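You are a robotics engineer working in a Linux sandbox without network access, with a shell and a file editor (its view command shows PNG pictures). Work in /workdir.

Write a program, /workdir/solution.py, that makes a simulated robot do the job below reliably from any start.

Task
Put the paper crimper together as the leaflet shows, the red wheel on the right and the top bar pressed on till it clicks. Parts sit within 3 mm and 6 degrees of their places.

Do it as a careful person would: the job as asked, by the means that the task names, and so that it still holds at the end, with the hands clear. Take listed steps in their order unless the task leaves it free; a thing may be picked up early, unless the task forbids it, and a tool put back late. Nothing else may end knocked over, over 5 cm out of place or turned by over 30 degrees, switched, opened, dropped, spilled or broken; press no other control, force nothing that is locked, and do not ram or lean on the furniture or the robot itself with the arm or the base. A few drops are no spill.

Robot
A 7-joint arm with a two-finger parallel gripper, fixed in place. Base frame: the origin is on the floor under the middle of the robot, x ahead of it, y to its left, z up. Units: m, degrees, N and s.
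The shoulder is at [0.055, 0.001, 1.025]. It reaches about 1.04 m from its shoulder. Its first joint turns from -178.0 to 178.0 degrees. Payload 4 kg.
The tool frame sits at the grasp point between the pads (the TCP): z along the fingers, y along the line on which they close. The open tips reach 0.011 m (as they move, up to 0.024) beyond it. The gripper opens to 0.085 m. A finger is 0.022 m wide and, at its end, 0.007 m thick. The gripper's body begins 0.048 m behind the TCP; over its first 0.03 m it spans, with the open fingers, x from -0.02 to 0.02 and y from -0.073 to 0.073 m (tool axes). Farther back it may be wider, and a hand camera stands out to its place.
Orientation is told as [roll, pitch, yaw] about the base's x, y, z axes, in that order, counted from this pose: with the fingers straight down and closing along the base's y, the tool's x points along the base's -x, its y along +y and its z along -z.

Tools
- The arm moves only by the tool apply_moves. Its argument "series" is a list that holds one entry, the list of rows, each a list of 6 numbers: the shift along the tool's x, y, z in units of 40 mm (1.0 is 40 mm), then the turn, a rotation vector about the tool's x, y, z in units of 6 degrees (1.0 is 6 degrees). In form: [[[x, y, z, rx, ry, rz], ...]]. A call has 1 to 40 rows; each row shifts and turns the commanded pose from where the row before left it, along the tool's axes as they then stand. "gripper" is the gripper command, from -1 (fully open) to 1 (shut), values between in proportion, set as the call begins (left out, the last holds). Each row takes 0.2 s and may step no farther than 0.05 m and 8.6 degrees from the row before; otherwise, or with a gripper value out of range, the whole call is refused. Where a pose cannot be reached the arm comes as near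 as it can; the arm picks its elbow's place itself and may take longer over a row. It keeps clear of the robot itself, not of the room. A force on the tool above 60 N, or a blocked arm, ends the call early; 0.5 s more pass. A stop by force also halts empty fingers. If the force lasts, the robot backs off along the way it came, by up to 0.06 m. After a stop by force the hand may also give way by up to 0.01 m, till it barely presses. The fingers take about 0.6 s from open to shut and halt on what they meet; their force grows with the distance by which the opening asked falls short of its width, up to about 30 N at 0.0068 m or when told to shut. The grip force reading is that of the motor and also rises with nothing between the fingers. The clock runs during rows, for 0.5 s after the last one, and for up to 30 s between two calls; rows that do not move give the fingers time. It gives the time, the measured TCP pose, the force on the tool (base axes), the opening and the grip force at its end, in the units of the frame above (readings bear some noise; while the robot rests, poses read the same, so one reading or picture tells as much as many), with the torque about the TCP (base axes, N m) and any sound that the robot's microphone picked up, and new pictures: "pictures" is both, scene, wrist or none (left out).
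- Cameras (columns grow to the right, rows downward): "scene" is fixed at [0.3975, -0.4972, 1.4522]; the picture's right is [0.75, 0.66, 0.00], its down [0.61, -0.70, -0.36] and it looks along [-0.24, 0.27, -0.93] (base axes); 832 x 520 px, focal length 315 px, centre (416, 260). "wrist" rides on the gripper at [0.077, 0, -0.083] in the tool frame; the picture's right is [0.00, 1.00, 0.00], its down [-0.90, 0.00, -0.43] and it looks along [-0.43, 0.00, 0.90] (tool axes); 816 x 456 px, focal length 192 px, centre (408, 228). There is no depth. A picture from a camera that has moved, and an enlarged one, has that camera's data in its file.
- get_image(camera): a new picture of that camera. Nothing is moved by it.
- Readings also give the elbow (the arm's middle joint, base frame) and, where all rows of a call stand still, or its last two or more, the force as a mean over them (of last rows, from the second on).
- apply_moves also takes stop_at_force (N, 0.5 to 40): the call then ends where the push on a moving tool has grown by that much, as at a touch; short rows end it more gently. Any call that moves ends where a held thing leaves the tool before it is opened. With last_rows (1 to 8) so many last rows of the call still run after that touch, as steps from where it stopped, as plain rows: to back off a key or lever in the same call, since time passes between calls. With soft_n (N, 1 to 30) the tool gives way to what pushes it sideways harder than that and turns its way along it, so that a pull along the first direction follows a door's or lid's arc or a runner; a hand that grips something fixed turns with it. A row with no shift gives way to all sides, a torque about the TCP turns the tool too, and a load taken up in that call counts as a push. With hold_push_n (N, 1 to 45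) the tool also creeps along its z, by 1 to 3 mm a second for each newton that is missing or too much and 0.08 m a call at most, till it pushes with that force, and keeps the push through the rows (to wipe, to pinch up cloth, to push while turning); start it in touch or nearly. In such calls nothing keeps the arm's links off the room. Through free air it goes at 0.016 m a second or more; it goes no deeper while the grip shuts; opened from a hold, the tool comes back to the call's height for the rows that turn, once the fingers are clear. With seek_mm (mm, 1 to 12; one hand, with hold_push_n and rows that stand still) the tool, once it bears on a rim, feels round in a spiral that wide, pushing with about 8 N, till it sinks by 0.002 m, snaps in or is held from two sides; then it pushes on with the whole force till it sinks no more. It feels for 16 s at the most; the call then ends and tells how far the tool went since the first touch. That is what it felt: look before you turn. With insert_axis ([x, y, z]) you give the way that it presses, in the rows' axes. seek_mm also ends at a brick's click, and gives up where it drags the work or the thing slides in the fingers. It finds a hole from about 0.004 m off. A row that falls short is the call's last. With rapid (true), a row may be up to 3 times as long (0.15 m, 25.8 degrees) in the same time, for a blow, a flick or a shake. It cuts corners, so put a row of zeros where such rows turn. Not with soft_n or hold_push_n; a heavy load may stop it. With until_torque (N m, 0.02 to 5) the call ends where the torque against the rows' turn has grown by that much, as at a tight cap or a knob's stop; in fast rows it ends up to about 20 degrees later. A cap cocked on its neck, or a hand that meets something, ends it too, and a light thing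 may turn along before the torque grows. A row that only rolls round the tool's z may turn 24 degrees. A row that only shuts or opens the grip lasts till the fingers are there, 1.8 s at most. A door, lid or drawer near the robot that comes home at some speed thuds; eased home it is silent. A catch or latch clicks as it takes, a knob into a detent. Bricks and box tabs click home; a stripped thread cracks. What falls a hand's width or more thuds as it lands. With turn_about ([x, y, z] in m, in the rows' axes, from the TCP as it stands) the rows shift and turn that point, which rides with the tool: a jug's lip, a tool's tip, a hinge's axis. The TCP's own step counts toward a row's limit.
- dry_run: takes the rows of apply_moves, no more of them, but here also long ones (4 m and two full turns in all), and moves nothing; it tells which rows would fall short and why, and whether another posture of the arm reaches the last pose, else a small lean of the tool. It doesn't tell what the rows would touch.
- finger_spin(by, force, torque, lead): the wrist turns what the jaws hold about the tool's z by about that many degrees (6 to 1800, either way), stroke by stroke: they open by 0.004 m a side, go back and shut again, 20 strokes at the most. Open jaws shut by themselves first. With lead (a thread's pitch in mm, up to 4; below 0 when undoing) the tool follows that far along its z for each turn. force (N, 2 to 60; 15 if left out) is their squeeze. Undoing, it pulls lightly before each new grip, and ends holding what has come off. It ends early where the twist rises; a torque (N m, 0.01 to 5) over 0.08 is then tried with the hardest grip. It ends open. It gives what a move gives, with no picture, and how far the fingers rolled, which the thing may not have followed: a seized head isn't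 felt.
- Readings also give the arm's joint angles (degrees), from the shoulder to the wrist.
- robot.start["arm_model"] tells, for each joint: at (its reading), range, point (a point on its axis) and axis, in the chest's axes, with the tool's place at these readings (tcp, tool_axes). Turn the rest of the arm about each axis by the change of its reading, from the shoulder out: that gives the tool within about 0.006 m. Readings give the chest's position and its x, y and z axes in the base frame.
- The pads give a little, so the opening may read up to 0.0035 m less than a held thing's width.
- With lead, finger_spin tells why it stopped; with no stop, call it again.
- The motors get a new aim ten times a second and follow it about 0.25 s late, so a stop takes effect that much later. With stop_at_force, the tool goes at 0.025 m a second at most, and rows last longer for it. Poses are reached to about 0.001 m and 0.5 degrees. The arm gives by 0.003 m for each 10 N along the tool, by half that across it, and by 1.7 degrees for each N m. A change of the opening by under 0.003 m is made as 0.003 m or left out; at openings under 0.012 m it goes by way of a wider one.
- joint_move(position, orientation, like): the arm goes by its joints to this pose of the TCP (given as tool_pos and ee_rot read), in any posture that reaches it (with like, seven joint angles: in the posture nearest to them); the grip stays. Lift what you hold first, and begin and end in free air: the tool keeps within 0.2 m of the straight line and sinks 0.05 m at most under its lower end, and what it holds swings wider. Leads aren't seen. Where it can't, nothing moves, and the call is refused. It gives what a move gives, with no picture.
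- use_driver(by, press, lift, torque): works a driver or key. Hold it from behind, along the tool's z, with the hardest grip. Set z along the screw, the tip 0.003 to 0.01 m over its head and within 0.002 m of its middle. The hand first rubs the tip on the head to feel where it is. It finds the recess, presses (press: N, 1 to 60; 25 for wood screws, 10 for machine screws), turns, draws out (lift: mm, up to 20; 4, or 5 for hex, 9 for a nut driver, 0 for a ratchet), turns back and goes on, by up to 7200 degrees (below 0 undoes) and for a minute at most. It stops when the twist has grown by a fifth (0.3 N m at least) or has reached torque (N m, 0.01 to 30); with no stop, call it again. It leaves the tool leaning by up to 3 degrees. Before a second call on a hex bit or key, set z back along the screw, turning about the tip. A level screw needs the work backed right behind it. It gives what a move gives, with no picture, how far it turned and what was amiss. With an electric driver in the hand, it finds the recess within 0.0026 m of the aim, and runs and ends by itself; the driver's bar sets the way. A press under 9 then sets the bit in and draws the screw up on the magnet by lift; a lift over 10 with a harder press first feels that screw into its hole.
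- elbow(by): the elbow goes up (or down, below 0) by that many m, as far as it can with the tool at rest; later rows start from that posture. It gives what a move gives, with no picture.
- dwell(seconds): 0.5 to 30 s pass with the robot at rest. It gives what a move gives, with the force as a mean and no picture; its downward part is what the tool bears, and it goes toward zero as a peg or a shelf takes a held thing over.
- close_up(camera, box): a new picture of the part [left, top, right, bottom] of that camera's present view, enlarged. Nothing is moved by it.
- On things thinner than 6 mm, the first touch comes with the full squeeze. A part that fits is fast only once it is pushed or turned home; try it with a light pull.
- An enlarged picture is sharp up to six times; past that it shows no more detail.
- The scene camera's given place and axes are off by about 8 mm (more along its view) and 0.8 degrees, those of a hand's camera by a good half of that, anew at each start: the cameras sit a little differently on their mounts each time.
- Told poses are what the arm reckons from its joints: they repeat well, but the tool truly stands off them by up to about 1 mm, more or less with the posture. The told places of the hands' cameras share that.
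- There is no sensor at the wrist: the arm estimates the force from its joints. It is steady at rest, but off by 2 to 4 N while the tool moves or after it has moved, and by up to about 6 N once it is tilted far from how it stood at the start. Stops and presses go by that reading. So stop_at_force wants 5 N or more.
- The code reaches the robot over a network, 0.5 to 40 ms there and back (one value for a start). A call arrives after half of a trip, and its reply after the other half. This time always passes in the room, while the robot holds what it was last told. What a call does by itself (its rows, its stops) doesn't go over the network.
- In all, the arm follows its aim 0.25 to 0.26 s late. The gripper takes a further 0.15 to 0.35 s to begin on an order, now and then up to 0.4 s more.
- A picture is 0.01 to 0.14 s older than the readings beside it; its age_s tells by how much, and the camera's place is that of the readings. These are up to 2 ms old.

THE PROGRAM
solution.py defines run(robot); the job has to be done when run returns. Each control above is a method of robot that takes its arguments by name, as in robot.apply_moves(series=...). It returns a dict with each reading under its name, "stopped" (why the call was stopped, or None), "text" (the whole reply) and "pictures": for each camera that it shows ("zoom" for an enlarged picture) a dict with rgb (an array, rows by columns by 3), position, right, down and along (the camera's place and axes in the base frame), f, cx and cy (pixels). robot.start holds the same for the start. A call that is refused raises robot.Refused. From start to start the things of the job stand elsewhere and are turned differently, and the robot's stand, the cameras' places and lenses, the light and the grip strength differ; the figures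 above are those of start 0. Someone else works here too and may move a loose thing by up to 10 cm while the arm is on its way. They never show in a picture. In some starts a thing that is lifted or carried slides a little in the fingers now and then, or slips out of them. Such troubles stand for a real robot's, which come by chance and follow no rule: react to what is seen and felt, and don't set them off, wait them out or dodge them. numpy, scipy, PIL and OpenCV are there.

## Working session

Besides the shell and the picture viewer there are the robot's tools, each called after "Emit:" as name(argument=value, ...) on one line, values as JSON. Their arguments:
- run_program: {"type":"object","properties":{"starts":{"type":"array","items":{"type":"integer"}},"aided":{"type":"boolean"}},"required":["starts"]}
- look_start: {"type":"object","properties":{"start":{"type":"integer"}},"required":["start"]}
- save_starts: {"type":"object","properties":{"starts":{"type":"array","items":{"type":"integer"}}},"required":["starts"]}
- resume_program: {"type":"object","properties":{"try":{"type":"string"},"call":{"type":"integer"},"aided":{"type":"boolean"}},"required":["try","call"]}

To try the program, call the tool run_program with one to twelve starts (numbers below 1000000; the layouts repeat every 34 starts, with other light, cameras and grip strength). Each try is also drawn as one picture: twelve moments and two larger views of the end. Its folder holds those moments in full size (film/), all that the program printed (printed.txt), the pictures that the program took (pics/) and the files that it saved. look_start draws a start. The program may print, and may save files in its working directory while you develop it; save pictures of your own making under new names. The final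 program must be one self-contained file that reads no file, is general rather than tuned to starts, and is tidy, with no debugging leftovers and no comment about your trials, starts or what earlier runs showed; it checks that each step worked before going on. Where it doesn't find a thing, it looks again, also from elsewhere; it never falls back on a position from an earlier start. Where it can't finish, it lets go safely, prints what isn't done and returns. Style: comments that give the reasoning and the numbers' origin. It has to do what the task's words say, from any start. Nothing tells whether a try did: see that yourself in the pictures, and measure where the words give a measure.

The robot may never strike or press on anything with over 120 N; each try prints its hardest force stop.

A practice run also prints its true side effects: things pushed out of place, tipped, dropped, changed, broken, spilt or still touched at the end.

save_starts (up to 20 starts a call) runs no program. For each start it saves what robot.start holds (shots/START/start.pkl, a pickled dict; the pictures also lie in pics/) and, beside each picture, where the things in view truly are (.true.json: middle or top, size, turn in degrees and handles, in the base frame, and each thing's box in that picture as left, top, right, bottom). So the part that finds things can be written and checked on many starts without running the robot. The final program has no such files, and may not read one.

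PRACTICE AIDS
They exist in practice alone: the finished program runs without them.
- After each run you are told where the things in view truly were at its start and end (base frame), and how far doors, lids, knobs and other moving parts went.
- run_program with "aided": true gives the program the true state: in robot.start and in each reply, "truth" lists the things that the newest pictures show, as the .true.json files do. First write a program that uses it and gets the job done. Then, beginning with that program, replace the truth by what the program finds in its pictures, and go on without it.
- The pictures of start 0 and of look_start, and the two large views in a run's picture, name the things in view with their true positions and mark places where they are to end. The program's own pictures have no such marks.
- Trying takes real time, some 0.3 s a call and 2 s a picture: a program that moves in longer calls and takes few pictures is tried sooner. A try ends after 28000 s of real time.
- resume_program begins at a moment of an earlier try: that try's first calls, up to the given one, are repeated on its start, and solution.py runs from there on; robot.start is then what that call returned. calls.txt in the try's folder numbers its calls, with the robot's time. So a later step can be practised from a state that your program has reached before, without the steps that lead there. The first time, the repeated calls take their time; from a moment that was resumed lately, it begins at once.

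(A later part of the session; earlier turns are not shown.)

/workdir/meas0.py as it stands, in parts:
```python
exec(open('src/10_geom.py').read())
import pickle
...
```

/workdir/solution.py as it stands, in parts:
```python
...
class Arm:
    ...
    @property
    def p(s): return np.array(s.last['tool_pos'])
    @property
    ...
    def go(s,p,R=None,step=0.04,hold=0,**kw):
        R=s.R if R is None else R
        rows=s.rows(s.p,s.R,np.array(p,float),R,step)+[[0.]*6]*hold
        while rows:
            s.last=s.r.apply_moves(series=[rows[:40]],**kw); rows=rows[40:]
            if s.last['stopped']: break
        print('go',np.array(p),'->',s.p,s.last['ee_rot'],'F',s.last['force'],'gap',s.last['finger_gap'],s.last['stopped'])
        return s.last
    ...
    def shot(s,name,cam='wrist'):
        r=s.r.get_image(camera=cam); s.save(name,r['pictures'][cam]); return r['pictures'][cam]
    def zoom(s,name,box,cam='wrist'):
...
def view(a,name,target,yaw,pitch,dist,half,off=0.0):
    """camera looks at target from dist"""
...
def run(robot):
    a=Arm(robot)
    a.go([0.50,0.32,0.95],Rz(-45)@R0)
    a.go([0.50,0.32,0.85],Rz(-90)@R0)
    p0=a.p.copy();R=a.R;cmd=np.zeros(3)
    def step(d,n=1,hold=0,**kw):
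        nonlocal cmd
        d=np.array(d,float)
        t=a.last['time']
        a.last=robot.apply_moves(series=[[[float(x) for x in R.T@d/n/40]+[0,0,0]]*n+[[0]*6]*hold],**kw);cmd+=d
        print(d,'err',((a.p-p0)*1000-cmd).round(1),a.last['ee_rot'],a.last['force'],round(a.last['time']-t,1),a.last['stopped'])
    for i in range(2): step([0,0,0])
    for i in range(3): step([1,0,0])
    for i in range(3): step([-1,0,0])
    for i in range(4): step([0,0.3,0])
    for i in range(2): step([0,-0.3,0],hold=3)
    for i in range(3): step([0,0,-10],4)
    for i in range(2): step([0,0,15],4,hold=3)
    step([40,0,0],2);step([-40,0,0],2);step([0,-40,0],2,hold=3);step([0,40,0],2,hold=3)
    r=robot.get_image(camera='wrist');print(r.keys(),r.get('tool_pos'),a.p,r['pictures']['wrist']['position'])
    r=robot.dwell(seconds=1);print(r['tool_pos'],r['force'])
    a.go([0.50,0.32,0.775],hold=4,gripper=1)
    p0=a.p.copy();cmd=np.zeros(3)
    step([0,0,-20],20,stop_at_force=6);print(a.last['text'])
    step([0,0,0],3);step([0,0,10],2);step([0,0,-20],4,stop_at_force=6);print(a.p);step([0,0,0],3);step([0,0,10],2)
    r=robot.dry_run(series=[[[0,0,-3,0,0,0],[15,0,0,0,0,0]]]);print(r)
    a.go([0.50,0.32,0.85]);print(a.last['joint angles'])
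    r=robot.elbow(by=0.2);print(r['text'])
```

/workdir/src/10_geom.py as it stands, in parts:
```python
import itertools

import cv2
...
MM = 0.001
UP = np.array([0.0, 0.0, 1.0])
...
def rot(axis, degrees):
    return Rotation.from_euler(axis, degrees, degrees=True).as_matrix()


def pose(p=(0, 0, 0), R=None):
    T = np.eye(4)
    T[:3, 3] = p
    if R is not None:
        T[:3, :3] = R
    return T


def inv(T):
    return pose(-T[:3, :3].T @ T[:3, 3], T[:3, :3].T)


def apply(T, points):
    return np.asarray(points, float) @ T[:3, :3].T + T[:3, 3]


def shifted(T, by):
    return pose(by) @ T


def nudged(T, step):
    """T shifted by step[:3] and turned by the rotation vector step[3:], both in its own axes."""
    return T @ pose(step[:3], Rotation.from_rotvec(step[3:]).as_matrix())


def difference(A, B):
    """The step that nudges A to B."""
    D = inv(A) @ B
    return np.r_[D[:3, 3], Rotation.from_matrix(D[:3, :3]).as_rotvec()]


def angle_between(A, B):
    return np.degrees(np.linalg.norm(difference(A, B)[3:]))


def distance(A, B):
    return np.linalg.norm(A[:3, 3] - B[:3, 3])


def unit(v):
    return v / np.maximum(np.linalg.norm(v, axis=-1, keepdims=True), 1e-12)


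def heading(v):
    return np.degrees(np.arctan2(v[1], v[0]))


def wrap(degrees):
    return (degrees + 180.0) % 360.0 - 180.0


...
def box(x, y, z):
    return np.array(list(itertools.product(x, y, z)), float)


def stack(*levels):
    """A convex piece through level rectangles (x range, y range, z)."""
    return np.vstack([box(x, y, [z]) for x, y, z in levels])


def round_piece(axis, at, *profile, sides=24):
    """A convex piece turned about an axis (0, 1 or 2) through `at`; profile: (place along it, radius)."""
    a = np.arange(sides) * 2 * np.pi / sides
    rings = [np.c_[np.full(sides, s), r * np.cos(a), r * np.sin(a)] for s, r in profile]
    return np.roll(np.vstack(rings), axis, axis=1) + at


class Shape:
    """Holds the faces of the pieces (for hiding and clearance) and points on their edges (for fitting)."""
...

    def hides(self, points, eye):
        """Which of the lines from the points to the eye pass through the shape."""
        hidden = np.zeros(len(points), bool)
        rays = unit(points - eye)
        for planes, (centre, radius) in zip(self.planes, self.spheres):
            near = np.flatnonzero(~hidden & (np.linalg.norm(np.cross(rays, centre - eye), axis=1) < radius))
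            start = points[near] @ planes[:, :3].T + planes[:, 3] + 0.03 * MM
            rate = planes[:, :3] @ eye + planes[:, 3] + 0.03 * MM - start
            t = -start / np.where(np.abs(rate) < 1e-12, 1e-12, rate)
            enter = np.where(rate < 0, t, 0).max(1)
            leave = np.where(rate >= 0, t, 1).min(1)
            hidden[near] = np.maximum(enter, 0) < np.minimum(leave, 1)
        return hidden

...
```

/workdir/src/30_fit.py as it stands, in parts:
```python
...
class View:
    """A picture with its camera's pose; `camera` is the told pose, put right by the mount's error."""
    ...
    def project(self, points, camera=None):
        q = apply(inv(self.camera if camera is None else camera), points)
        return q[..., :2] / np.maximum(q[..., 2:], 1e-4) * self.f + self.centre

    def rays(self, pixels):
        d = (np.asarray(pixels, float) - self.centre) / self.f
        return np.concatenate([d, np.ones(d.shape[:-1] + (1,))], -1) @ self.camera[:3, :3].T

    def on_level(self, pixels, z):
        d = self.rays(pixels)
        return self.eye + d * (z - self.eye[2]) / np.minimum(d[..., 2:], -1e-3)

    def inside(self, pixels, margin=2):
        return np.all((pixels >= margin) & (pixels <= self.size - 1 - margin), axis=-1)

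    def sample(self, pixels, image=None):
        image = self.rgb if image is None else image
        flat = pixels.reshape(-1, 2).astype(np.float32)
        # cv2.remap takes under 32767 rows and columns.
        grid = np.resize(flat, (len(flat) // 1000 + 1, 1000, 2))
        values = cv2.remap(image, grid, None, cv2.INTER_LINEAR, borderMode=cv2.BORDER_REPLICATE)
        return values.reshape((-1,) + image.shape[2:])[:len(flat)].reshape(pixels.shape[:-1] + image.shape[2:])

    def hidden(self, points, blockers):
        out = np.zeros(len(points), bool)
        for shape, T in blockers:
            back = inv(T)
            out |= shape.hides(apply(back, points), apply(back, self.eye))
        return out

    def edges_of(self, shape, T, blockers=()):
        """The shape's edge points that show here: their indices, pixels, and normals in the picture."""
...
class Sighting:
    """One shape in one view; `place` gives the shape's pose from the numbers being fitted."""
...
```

```bash
cd /workdir; export OMP_NUM_THREADS=1; cat > src/20_models.py <<'E'


# ---------------------------------------------------------------------------
# The kit, measured in enlarged pictures (mm).  The frame's axes: x to the right
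# and y to the back as the leaflet draws it, z up from the table, the origin
# midway between the slots.  Every part has the same axes when it is in place.
# ---------------------------------------------------------------------------

SIDES = (-1, 1)
SLOT_X = 56.0           # middle of an upright
SLOT_FLOOR = 29.2
UPRIGHT_TOP = 88.5
PIN_TOP = 101.5         # the two pins for the bar
POST_Y = -48.0          # the two posts for the feed plate
POST_TOP = 38.0
POST_PIN_TOP = 45.6


def frame_shape():
    pieces = [box((-65.6, 65.6), (-77.6, 39.6), (0, 8))]
    for s in SIDES:
        x = s * np.array([50.0, 62.0])
        pieces.append(box(x, (-5.4, 5.4), (8, SLOT_FLOOR)))
        for t in SIDES:
            # The prongs' 2 mm chamfers lead the axles and the blocks in.
            y = t * np.array([5.4, 24.0])
            pieces.append(stack((x, y, 8), (x, y, UPRIGHT_TOP - 2), (x + (2 * s, -2 * s), y + (2 * t, 0), UPRIGHT_TOP)))
        pieces += [round_piece(2, (s * SLOT_X, -s * 15.5, 0), (UPRIGHT_TOP, 3), (PIN_TOP - 1.2, 3), (PIN_TOP, 1.8)),
                   round_piece(2, (s * 22, POST_Y, 0), (8, 7), (POST_TOP, 7)),
                   round_piece(2, (s * 22, POST_Y, 0), (POST_TOP, 3), (POST_PIN_TOP - 1.2, 3), (POST_PIN_TOP, 1.8))]
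        pieces += [round_piece(2, (s * 52, y, 0), (8, 4), (10, 4)) for y in (-67, 32)]
    return Shape(pieces)


def roller_pieces(wheel):
    """The origin is the middle of the fluted barrel."""
    at = np.zeros(3)
    pieces = [round_piece(0, at, (-46, 11.8), (46, 11.8)),
              round_piece(0, at, (-49, 6), (-46, 8), (46, 8), (49, 6)),
              round_piece(0, at, (-62.5, 5), (70 if wheel else 62.5, 5))]
    if wheel:
        pieces.append(round_piece(0, at, (70, 21.6), (82, 21.6)))
    return pieces


def block_shape():
    """A web that runs in the slot and two flanges that straddle the upright; the origin is under the web."""
    x = (-6.3, 6.3)
    web = stack((x, (-3, 3), 0), (x, (-5, 5), 3), (x, (-5, 5), 24.8))
    return Shape([web] + [box((s * 6.3, s * 9.35), (-10, 10), (4, 24.8)) for s in SIDES], spacing=0.7)


def plate_shape():
    holes = [((s * 22, 0, z), 3.5, side) for s in SIDES for z, side in ((8, 1), (0, -1))]
    return Shape([box((-46, 46), (-25, 25), (0, 8)), box((-46, -37.5), (-24.9, 24.9), (8, 21))], holes)


def bar_shape():
    holes = [((s * SLOT_X, -s * 15.5, z), 3.5, side) for s in SIDES for z, side in ((12, 1), (0, -1))]
    return Shape([box((-68, 68), (-22, 22), (0, 12))], holes)


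REST_AXLE_Z = 27.0      # height of a roller's axis in the wooden rest
REST_AXLE_Y = 32.0


def rest_shape():
    pieces = [box((-59, 59), (-46, 46), (0, 4))]
    for s in SIDES:
        x = (s * 51, s * 59)
        pieces.append(box(x, (-46, 46), (4, 21.5)))
        for t, u in itertools.product(SIDES, SIDES):
            wide, narrow = t * REST_AXLE_Y + u * np.array([[5.5, 12], [8, 12]])
            pieces.append(stack((x, wide, 21.5), (x, wide, 25), (x, narrow, 28)))
    return Shape(pieces)


def leaflet_shape():
    """The leaflet's board leans back on a wedge; the origin is the middle of its foot edge."""
    return Shape([stack(((-210, 210), (0, 165), 0), ((-210, 210), (112, 116), 279))], spacing=6)


FRAME, REST, LEAFLET = frame_shape(), rest_shape(), leaflet_shape()


# ---------------------------------------------------------------------------
# The hand, in tool axes (mm): the task's figures, the rest measured in side views.
# ---------------------------------------------------------------------------

FULL_GAP = 0.085


def tip_reach(gap):
    """How far the tips stand beyond the TCP (m): 11 mm when open, then they swing out on links of 57.5 mm."""
    return 0.011 + np.sqrt(0.0575 ** 2 - (0.037 - (FULL_GAP - gap) / 2) ** 2) - 0.044


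def link(half_width, side, radius, *joints):
    a = np.arange(8) * np.pi / 4
    ring = radius * np.c_[np.cos(a), np.sin(a)]
    return np.array([(x, side * y, z) for x in (-half_width, half_width) for j in joints for y, z in ring + j])


@functools.lru_cache(maxsize=None)
def hand_shape(gap_mm):
    """The first four pieces are the fingertips."""
    g, tip = gap_mm / 2, tip_reach(gap_mm * MM) / MM
    crank = 0.8 * (1 - gap_mm * MM / FULL_GAP)
    crank_end = (30.6 + 31.5 * np.cos(crank) + 4.1 * np.sin(crank), -83.5 + 31.5 * np.sin(crank) - 4.1 * np.cos(crank))
    knuckle, heel = (g + 7.7, tip - 44.5), (g + 25.7, tip - 51)
    pieces = []
    for s in SIDES:
        pieces += [box((-11, 11), (s * g, s * (g + 7)), (tip - 37.5, tip)),
                   box((-7.5, 7.5), (s * (g + 7), s * (g + 14)), (tip - 37.5, tip - 5))]
    for s in SIDES:
        pieces += [link(19.5, s, 6.5, (13.2, -77.5), knuckle), link(13.5, s, 7.5, knuckle, heel),
                   link(13.5, s, 7.5, heel, crank_end), link(7, s, 7.5, crank_end, (30.6, -83.5))]
    pieces += [stack(((-15, 15), (-42, 42), -98), ((-15, 15), (-42, 42), -78), ((-15, 15), (-25, 25), -56),
                     ((-8, 8), (-18, 18), -48)),
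               round_piece(2, (0, 0, 0), (-98, 41), (-140, 42), (-200, 47), (-350, 47), sides=12),
               box((-58, -35), (-19, 19), (-119, -81)),
               stack(((38, 88), (-50, 50), -172), ((38, 88), (-50, 50), -136)),
               box((38, 80), (-7, 7), (-128, -102)),
               box((-15, 15), (-15, 15), (-15, 15)) @ rot("y", -25).T + (84, 0, -99)]
    return Shape(pieces, spacing=50)


def hand(gap):
    return hand_shape(int(round(np.clip(gap, 0, FULL_GAP) / MM)))
E
python3 - <<'E'
s=open('src/10_geom.py').read()
s=s.replace("import itertools\n","import functools\nimport itertools\n")
s=s.replace('''    def hides(self''','''    @functools.cached_property
    def skin(self):
        """Points all over the faces, 4 mm apart at most: closer than the pins are thick."""
        points = []
        for piece in self.pieces:
            for a, b, c in piece[ConvexHull(piece).simplices]:
                n = int(np.ceil(max(np.linalg.norm(e) for e in (a - b, b - c, c - a)) / (2 * MM)))
                i, j = np.triu_indices(n + 1)
                points.append(a + np.outer(i, b - a) / n + np.outer(j - i, c - a) / n)
        points = np.vstack(points)
        _, first = np.unique(np.floor(points / (3.5 * MM)), axis=0, return_index=True)
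        return np.vstack([self.corners, points[first]])

    def clearance(self, points, enough):
        """The least distance of the points from the shape, or `enough` if none is nearer."""
        least = enough
        points = points[np.all((points > self.corners.min(0) - enough) & (points < self.corners.max(0) + enough), 1)]
        for piece, planes in zip(self.pieces, self.planes):
            near = points[np.all((points > piece.min(0) - enough) & (points < piece.max(0) + enough), 1)]
            if len(near):
                least = min(least, (near @ planes[:, :3].T + planes[:, 3]).max(1).min())
        return least

    def hides(self''')
open('src/10_geom.py','w').write(s)
E
cat > src/40_find.py <<'E'


# ---------------------------------------------------------------------------
# Finding things: colour says about where, the outline says how they lie
# ---------------------------------------------------------------------------

def ramp(value, low, high):
    return np.clip((value - low) / (high - low), 0, 1).astype(np.float32)


def hue_sat_val(rgb):
    hue, sat, val = cv2.split(cv2.cvtColor(np.maximum(rgb, 1e-3).astype(np.float32), cv2.COLOR_RGB2HSV))
    return (hue + 60) % 360 - 60, sat, val


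def green(rgb):
    """The frame's paint; the band is wide, since it is sought before the light's colour is known."""
    hue, sat, val = hue_sat_val(rgb)
    return ramp(hue, 65, 80) * ramp(hue, 168, 158) * ramp(sat, 0.08, 0.16) * ramp(val, 12, 24)


def silhouette(view, shape, T, size=None, scale=1.0, corner=0.0):
    """The shape filled in, in the view's pixels times `scale`, counted from `corner`."""
    image = np.zeros(tuple(view.size[::-1] if size is None else size[::-1]), np.uint8)
    for piece in shape.pieces:
        world = apply(T, piece)
        if apply(inv(view.camera), world)[:, 2].min() > 0.005:
            at = (view.project(world) + 0.5) * scale - 0.5 - corner
            cv2.fillConvexPoly(image, cv2.convexHull(np.round(at * 16).astype(np.int32)), 1, shift=4)
    return image


def search(view, colour, shape, guesses, radius):
    """Slides the shape over the picture from each guessed pose, up to `radius` along the level.

    A place scores by the colour map inside the outline less that just outside, plus how well the
    picture's edges run along the shape's. Returns (score, pose) for each guess, the best first.
    """
    middle = shape.corners.mean(0)
    per_metre = view.f / apply(inv(view.camera), apply(guesses[0], middle))[2]
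    # The shape is made about 70 pixels long, so that guesses 6 degrees apart leave it 2 pixels off at most.
    scale = min(1.0, 70 / (np.linalg.norm(np.ptp(shape.corners, axis=0)) * per_metre))
    rgb, colour = (cv2.resize(image, None, fx=scale, fy=scale, interpolation=cv2.INTER_AREA)
                   for image in (view.rgb, colour))
    gx, gy = cv2.Sobel(rgb, -1, 1, 0, scale=1 / 8), cv2.Sobel(rgb, -1, 0, 1, scale=1 / 8)
    # Twice the edge's angle, so that light-to-dark and dark-to-light count alike.
    energy = (gx * gx + gy * gy).sum(2) + 4.0 ** 2
    twice = cv2.GaussianBlur(np.dstack([(gx * gx - gy * gy).sum(2), 2 * (gx * gy).sum(2)]) / energy[..., None], (0, 0), 1)
    slide = int(np.ceil(radius * per_metre * scale))
    pad = slide + 160
    maps = cv2.copyMakeBorder(np.dstack([colour, twice]), pad, pad, pad, pad, cv2.BORDER_CONSTANT)
    found = []
    for T in guesses:
        outline = (view.project(apply(T, shape.corners)) + 0.5) * scale - 0.5
        corner = np.floor(outline.min(0)).astype(int) - 5
        size = np.ceil(outline.max(0)).astype(int) + 6 - corner
        low, high = corner + pad - slide, corner + pad + slide + size
        _, at, normal = view.edges_of(shape, T)
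        if len(at) < 10 or low.min() < 0 or np.any(high > maps.shape[1::-1]):
            continue
        filled = silhouette(view, shape, T, size, scale, corner)
        ring = cv2.dilate(filled, np.ones((9, 9), np.uint8)) - filled
        template = np.zeros(filled.shape + (3,), np.float32)
        template[..., 0] = filled / filled.sum() - ring / ring.sum()
        u, v = np.round((at + 0.5) * scale - 0.5 - corner).astype(int).T
        np.add.at(template, (v, u, 1), (normal[:, 0] ** 2 - normal[:, 1] ** 2) / len(at))
        np.add.at(template, (v, u, 2), 2 * normal[:, 0] * normal[:, 1] / len(at))
        scores = cv2.matchTemplate(maps[low[1]:high[1], low[0]:high[0]], template, cv2.TM_CCORR)
        _, score, _, best = cv2.minMaxLoc(scores)
        was = apply(T, middle)
        now = view.on_level(view.project(was) + (np.array(best) - slide) / scale, was[2])
        found.append((score, shifted(T, now - was)))
    return sorted(found, key=lambda pair: -pair[0])


def turned_about_up(T, degrees, about):
    R = rot("z", degrees)
    return pose(about - R @ about, R) @ T


def fit_lying(views, shape, T, reaches, blockers=lambda view: (), sink=1.5 * MM, tilt=0.0):
    """Fits a shape that rests on something: free to shift and turn on the level, `sink` and `tilt` otherwise."""
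    about = apply(T, shape.corners.mean(0))

    def place(x):
        return pose(about + x[:3], Rotation.from_rotvec(x[3:]).as_matrix()) @ shifted(T, -about)

    lean = max(np.radians(tilt), 1e-5)
    x, share = fit([Sighting(view, shape, place, blockers(view)) for view in views],
                   np.zeros(6), np.array([0.02, 0.02, sink, lean, lean, 0.3]), reaches)
    return place(x), share


def colour_share(view, colour, shape, T, blockers=()):
    """The mean of the colour map over what shows of the shape."""
    shows = silhouette(view, shape, T)
    v, u = np.nonzero(shows[::3, ::3])
    pixels = 3.0 * np.c_[u, v]
    middle = apply(T, shape.corners.mean(0))
    points = view.eye + view.rays(pixels) * apply(inv(view.camera), middle)[2]
    pixels = pixels[~view.hidden(points, blockers)]
    return float(view.sample(pixels, colour).mean()) if len(pixels) > 10 else 0.0


def locate(view, colour, shape, stances, around, radius, turn=360, blockers=(), **freedom):
    """The pose of a shape that lies near `around` in one of its stances: (edge share, colour share, pose)."""
    middle = shape.corners.mean(0)

    def guess(stance, yaw, at):
        T = turned_about_up(stance, yaw, np.zeros(3))
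        return shifted(T, np.r_[at[:2] - apply(T, middle)[:2], 0])

    if radius > 0.03:
        # The outline changes with the angle of view, so a wide search is followed by a narrow one.
        rough = search(view, colour, shape, [guess(s, a, around) for s in stances for a in range(0, turn, 12)], radius)
        if not rough:
            return 0.0, 0.0, None
        around, radius = apply(rough[0][1], middle), 0.025
    ranked = search(view, colour, shape, [guess(s, a, around) for s in stances for a in range(0, turn, 6)], radius)
    size = np.linalg.norm(np.ptp(shape.corners, axis=0)) / MM
    tried, best = [], (0.0, 0.0, None)
    for score, T in ranked:
        if len(tried) == 4 or score < 0.7 * ranked[0][0]:
            break
        if all(angle_between(T, other) > 15 for other in tried):
            tried.append(T)
            T, share = fit_lying([view], shape, T, [size / 25, size / 40, size / 70, 1, 0.6], lambda _: blockers, **freedom)
            result = (share, colour_share(view, colour, shape, T, blockers), T)
            best = max(best, result, key=lambda r: r[0] + 0.5 * r[1])
    return best
E
cat > src/50_arm.py <<'E'


# ---------------------------------------------------------------------------
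# The arm
# ---------------------------------------------------------------------------

FINGERS_DOWN = np.diag([-1.0, 1.0, -1.0])


class GiveUp(Exception):
    """The job cannot be carried on."""


def tool_axes(yaw, pitch=0.0, roll=0.0):
    """Yaw 0 has the camera on the base's -x side; pitch raises the camera and turns its look downward."""
    return rot("z", yaw) @ rot("y", pitch) @ rot("x", roll) @ FINGERS_DOWN


def lean_and_yaw(T):
    """Splits a tool's orientation into a yaw and then a lean (a level rotation vector)."""
    z = T[:3, 2]
    lean = unit(np.cross(-UP, z)) * np.arccos(np.clip(-z[2], -1, 1))
    upright = Rotation.from_rotvec(-lean).as_matrix() @ T[:3, :3]
    return lean, heading(-upright[:, 0])


class Arm:
    def __init__(self, robot):
        self.robot = robot
        self.sounds = []
        self._read(robot.start)
        self.aim = self.tool.copy()
        self.command = -1.0
        self.mount = np.zeros(6)
        wide = View(robot.start["pictures"]["wrist"])
        self.lens = wide
        self.camera_in_tool = inv(self.tool) @ wide.told
        model = robot.start["arm_model"]
        joints = np.array(model["point"])
        self.shoulder = np.array(robot.start["chest position"]) + joints[1]
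        self.upper_arm = np.linalg.norm(joints[3] - joints[1])
        self.forearm = np.linalg.norm(joints[5] - joints[3])
        self.hand_length = np.linalg.norm(np.array(model["tcp"]) - joints[5])

    def _read(self, reply):
        self.reply = reply
        axes = Rotation.from_euler("xyz", reply["ee_rot"], degrees=True).as_matrix() @ FINGERS_DOWN
        self.tool = pose(reply["tool_pos"], axes)
        self.gap = reply["finger_gap"]
        self.sounds += [line for line in reply["text"].splitlines() if line.startswith("sound")]

    # -- what the arm can reach ---------------------------------------------

    def azimuth(self, point):
        return heading(point - self.shoulder)

    def outward(self, point):
        return unit((point - self.shoulder) * (1, 1, 0))

    def posture(self, T):
        """With the elbow up: the slack in the arm's stretch (m), the elbow, and the two last joints' angles."""
        z = T[:3, 2]
        to_wrist = T[:3, 3] - self.hand_length * z - self.shoulder
        stretch = np.linalg.norm(to_wrist)
        along = to_wrist / stretch
        cos = np.clip((self.upper_arm ** 2 + stretch ** 2 - self.forearm ** 2) / (2 * self.upper_arm * stretch), -1, 1)
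        elbow = self.upper_arm * (cos * along + np.sqrt(1 - cos ** 2) * unit(UP - along * along[2]))
        forearm = unit(to_wrist - elbow)
        y = unit(np.cross(z, forearm))
        twist = np.degrees(np.arctan2(np.cross(T[:3, 1], y) @ z, T[:3, 1] @ y))
        return self.upper_arm + self.forearm - stretch, self.shoulder + elbow, np.degrees(np.arccos(forearm @ z)), twist

    def reaches(self, T, twist_limit=160):
        """Margins from the joints' ends (117 and 175 degrees), from a straight wrist, and from a straight elbow."""
        slack, _, bend, twist = self.posture(T)
        return 0.006 < slack < 0.42 and 15 < bend < 112 and abs(twist) <= twist_limit

    def twist(self, T):
        """The last joint's angle; near its ends the present pose's sign is taken from the reading."""
        twist = self.posture(T)[3]
        if distance(T, self.aim) < 0.002 and angle_between(T, self.aim) < 1:
            reading = self.reply["joint angles"][6]
            twist = reading + wrap(twist - reading)
        return twist

    def between(self, A, B, step=0.02, turn=6.0):
        """Poses from A to B, on an arc about the shoulder, with the wrist turning the way that avoids its end."""
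        (lean_a, yaw_a), (lean_b, yaw_b) = lean_and_yaw(A), lean_and_yaw(B)
        a, b = A[:3, 3] - self.shoulder, B[:3, 3] - self.shoulder
        swing = heading(b) - heading(a)
        expected = self.twist(B) - self.twist(A) + swing
        spin = expected + wrap(yaw_b - yaw_a - expected)
        if distance(A, B) < 0.08 and angle_between(A, B) < 20:
            spin = wrap(spin)
        length = np.linalg.norm([np.radians(swing) * max(np.hypot(*a[:2]), np.hypot(*b[:2])),
                                 np.hypot(*a[:2]) - np.hypot(*b[:2]), a[2] - b[2]])
        count = int(max(1, np.ceil(length / step), np.ceil((abs(spin) + np.degrees(np.linalg.norm(lean_b - lean_a))) / turn)))
        poses = []
        for s in np.arange(1, count + 1) / count:
            radius = (1 - s) * np.hypot(*a[:2]) + s * np.hypot(*b[:2])
            p = self.shoulder + rot("z", heading(a) + s * swing) @ (radius, 0, (1 - s) * a[2] + s * b[2])
            lean = Rotation.from_rotvec((1 - s) * lean_a + s * lean_b).as_matrix()
            poses.append(pose(p, lean @ tool_axes(yaw_a + s * spin)))
        return poses

    # -- moving --------------------------------------------------------------

    def follow(self, waypoints, step=0.03, turn=8.0, gap=None, **options):
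        """Goes through the waypoints; tells whether it came to the last one unhindered.

        Rows count from the commanded pose, so that is tracked here as `aim`.
        """
        poses = [self.aim]
        for waypoint in waypoints:
            poses += self.between(poses[-1], waypoint, step, turn)
        # A last row that stands still lets the arm settle before a picture.
        poses.append(poses[-1])
        if gap is not None:
            self.command = float(np.clip(1 - 2 * gap / FULL_GAP, -1, 1))
        for first in range(0, len(poses) - 1, 40):
            part = poses[first:first + 41]
            rows = [(difference(A, B) / np.repeat([0.04, np.radians(6)], 3)).tolist() for A, B in zip(part, part[1:])]
            self._read(self.robot.apply_moves(series=[rows], gripper=self.command, **options))
            if self.reply["stopped"] or any(key.startswith("out of reach") for key in self.reply):
                self.aim = self.tool.copy()
                return False
            # Moves end some 0.4 mm off at random; only an error that lasts is worth taking over.
            self.aim = nudged(part[-1], 0.15 * difference(part[-1], self.tool))
        return True

    def set_gap(self, gap):
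        """A call of one still row lasts till the fingers are there; a gap of 0 grips as hard as it can."""
        self.follow([], gap=gap) if False else None
        self.command = float(np.clip(1 - 2 * gap / FULL_GAP, -1, 1))
        self._read(self.robot.apply_moves(series=[[[0.0] * 6]], gripper=self.command))

    # -- looking -------------------------------------------------------------

    def camera_at(self, tool):
        return nudged(tool @ self.camera_in_tool, self.mount)

    def look(self, points=None):
        """A wrist picture, enlarged to hold the given points."""
        if points is None:
            picture = self.robot.get_image(camera="wrist")["pictures"]["wrist"]
        else:
            size = self.lens.size
            at = np.clip(self.lens.project(points, self.camera_at(self.tool)), 0, size)
            # Past six times an enlargement shows no more.
            half = size / 2 * np.clip(np.max((np.ptp(at, axis=0) + 8) / size), 1 / 6, 1)
            middle = np.clip((at.min(0) + at.max(0)) / 2, half, size - half)
            corners = [int(round(c)) for c in (*(middle - half), *(middle + half))]
            picture = self.robot.close_up(camera="wrist", box=corners)["pictures"]["zoom"]
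        return View(picture, self.mount, self.tool.copy(), self.gap)

    def viewpoint(self, target, yaw, pitch, away):
        """The tool pose that has the target `away` from the camera, 6 degrees off its axis, clear of the fingers."""
        R = tool_axes(yaw, pitch)
        sight = self.camera_in_tool[:3, :3] @ rot("x", 6) @ UP
        return pose(target - R @ (self.camera_in_tool[:3, 3] + away * sight), R)
E
sed -i '/if False else None/d' src/50_arm.py
cat > src/x_collect.py <<'E'
import pickle
def cube(c,h): return c+box((-1,1),(-1,1),(-1,1))*h
def run(robot):
    arm=Arm(robot)
    store={}
    ax=np.arange(-1,1,0.005);G=np.stack([*np.meshgrid(ax,ax,indexing='ij'),np.full((400,400),0.76)],-1);tot=0
    for c in ['scene','wrist']:
        v=View(robot.start['pictures'][c]);px=v.project(G)
        m=v.sample(px,green(v.rgb))*v.inside(px)*(apply(inv(v.camera),G)[...,2]>0)
        r=np.hypot(G[...,0],G[...,1]);tot=tot+ndimage.uniform_filter(m,24)*((r>0.3)&(r<0.9))
    F=G[np.unravel_index(tot.argmax(),tot.shape)]
    class Rec:
        def __getattr__(s,n):
            def f(**k):
                r=getattr(robot,n)(**k)
                if n in('get_image','close_up'): s.pic=list(r['pictures'].values())[0]
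                return r
            return f
    rec=Rec();arm.robot=rec
    def look(name,pts=None):
        v=arm.look(pts);store[name]=(rec.pic,arm.tool.copy(),arm.gap);return v
    az=arm.azimuth(F)
    T=pose(F-0.11*arm.outward(F),tool_axes(az+180));T[2,3]=1.04
    up=arm.aim.copy();up[2,3]=max(up[2,3],1.05)
    print(arm.follow([up,T]),arm.reply['joint angles'],arm.posture(arm.tool))
    look('wide0')
    v=look('f0',F+box((-.13,.13),(-.13,.13),(0,.02)))
    sh,cs,TF=locate(v,green(v.rgb),FRAME,[pose((0,0,0.74))],F,0.08,blockers=[(hand(arm.gap),arm.tool)],sink=0.01)
    print('frame',sh,cs,TF[:3,3],heading(TF[:3,0]))
    yawF=heading(TF[:3,0]);views=[v]
    tgt=apply(TF,[0,-0.02,0.04])
    for i,(dy,pitch,away) in enumerate([(0,0,0.23),(-90,40,0.22),(-180,0,0.23)]):
        T=arm.viewpoint(tgt,yawF+dy,pitch,away)
        print(arm.reaches(T),arm.follow([T]),arm.reply['joint angles'],arm.posture(arm.tool))
        views.append(look(f'c{i}',apply(TF,FRAME.corners)))
    for name,x in (('L',-0.13),('R',0.13)):
        p=apply(TF,[x,-0.11,0.26])
        T=pose(p,tool_axes(yawF-90,10))
        while not arm.reaches(T): T=shifted(T,-0.01*arm.outward(p))
        print(arm.follow([T]),arm.reply['joint angles'],arm.posture(arm.tool))
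        look('wide'+name)
        look('z'+name,apply(TF,box((x*1.3-0.22,x*1.3+0.22),(-0.2,0.1),(0,0.02))))
    store['TF']=TF;store['start']={k:v for k,v in robot.start.items()}
    pickle.dump(store,open('data.pkl','wb'))
E
cat src/[1-5]*.py src/x_collect.py > solution.py; python3 - <<'E'
import time;t=time.time()
exec(open('solution.py').read());print(time.time()-t)
t=time.time();print(len(hand(0.03).skin),time.time()-t)
v=View(pickle.load(open('runs/005_start3/w0.pkl','rb')))
t=time.time();print(locate(v,green(v.rgb),FRAME,[pose((0,0,0.74))],np.array([.52,.40,.76]),0.08,sink=0.01),time.time()-t)
E
```

```text
1.1367332935333252
16282 0.3018670082092285
(0.6410076976906928, 0.804031252861023, array([[ 9.99990214e-01, -4.42395809e-03,  2.63008629e-09,
         5.39092788e-01],
       [ 4.42395809e-03,  9.99990214e-01,  3.48714412e-10,
         4.49240195e-01],
       [-2.63160325e-09, -3.37075608e-10,  1.00000000e+00,
         7.43432125e-01],
       [ 0.00000000e+00,  0.00000000e+00,  0.00000000e+00,
         1.00000000e+00]])) 0.9313056468963623
```

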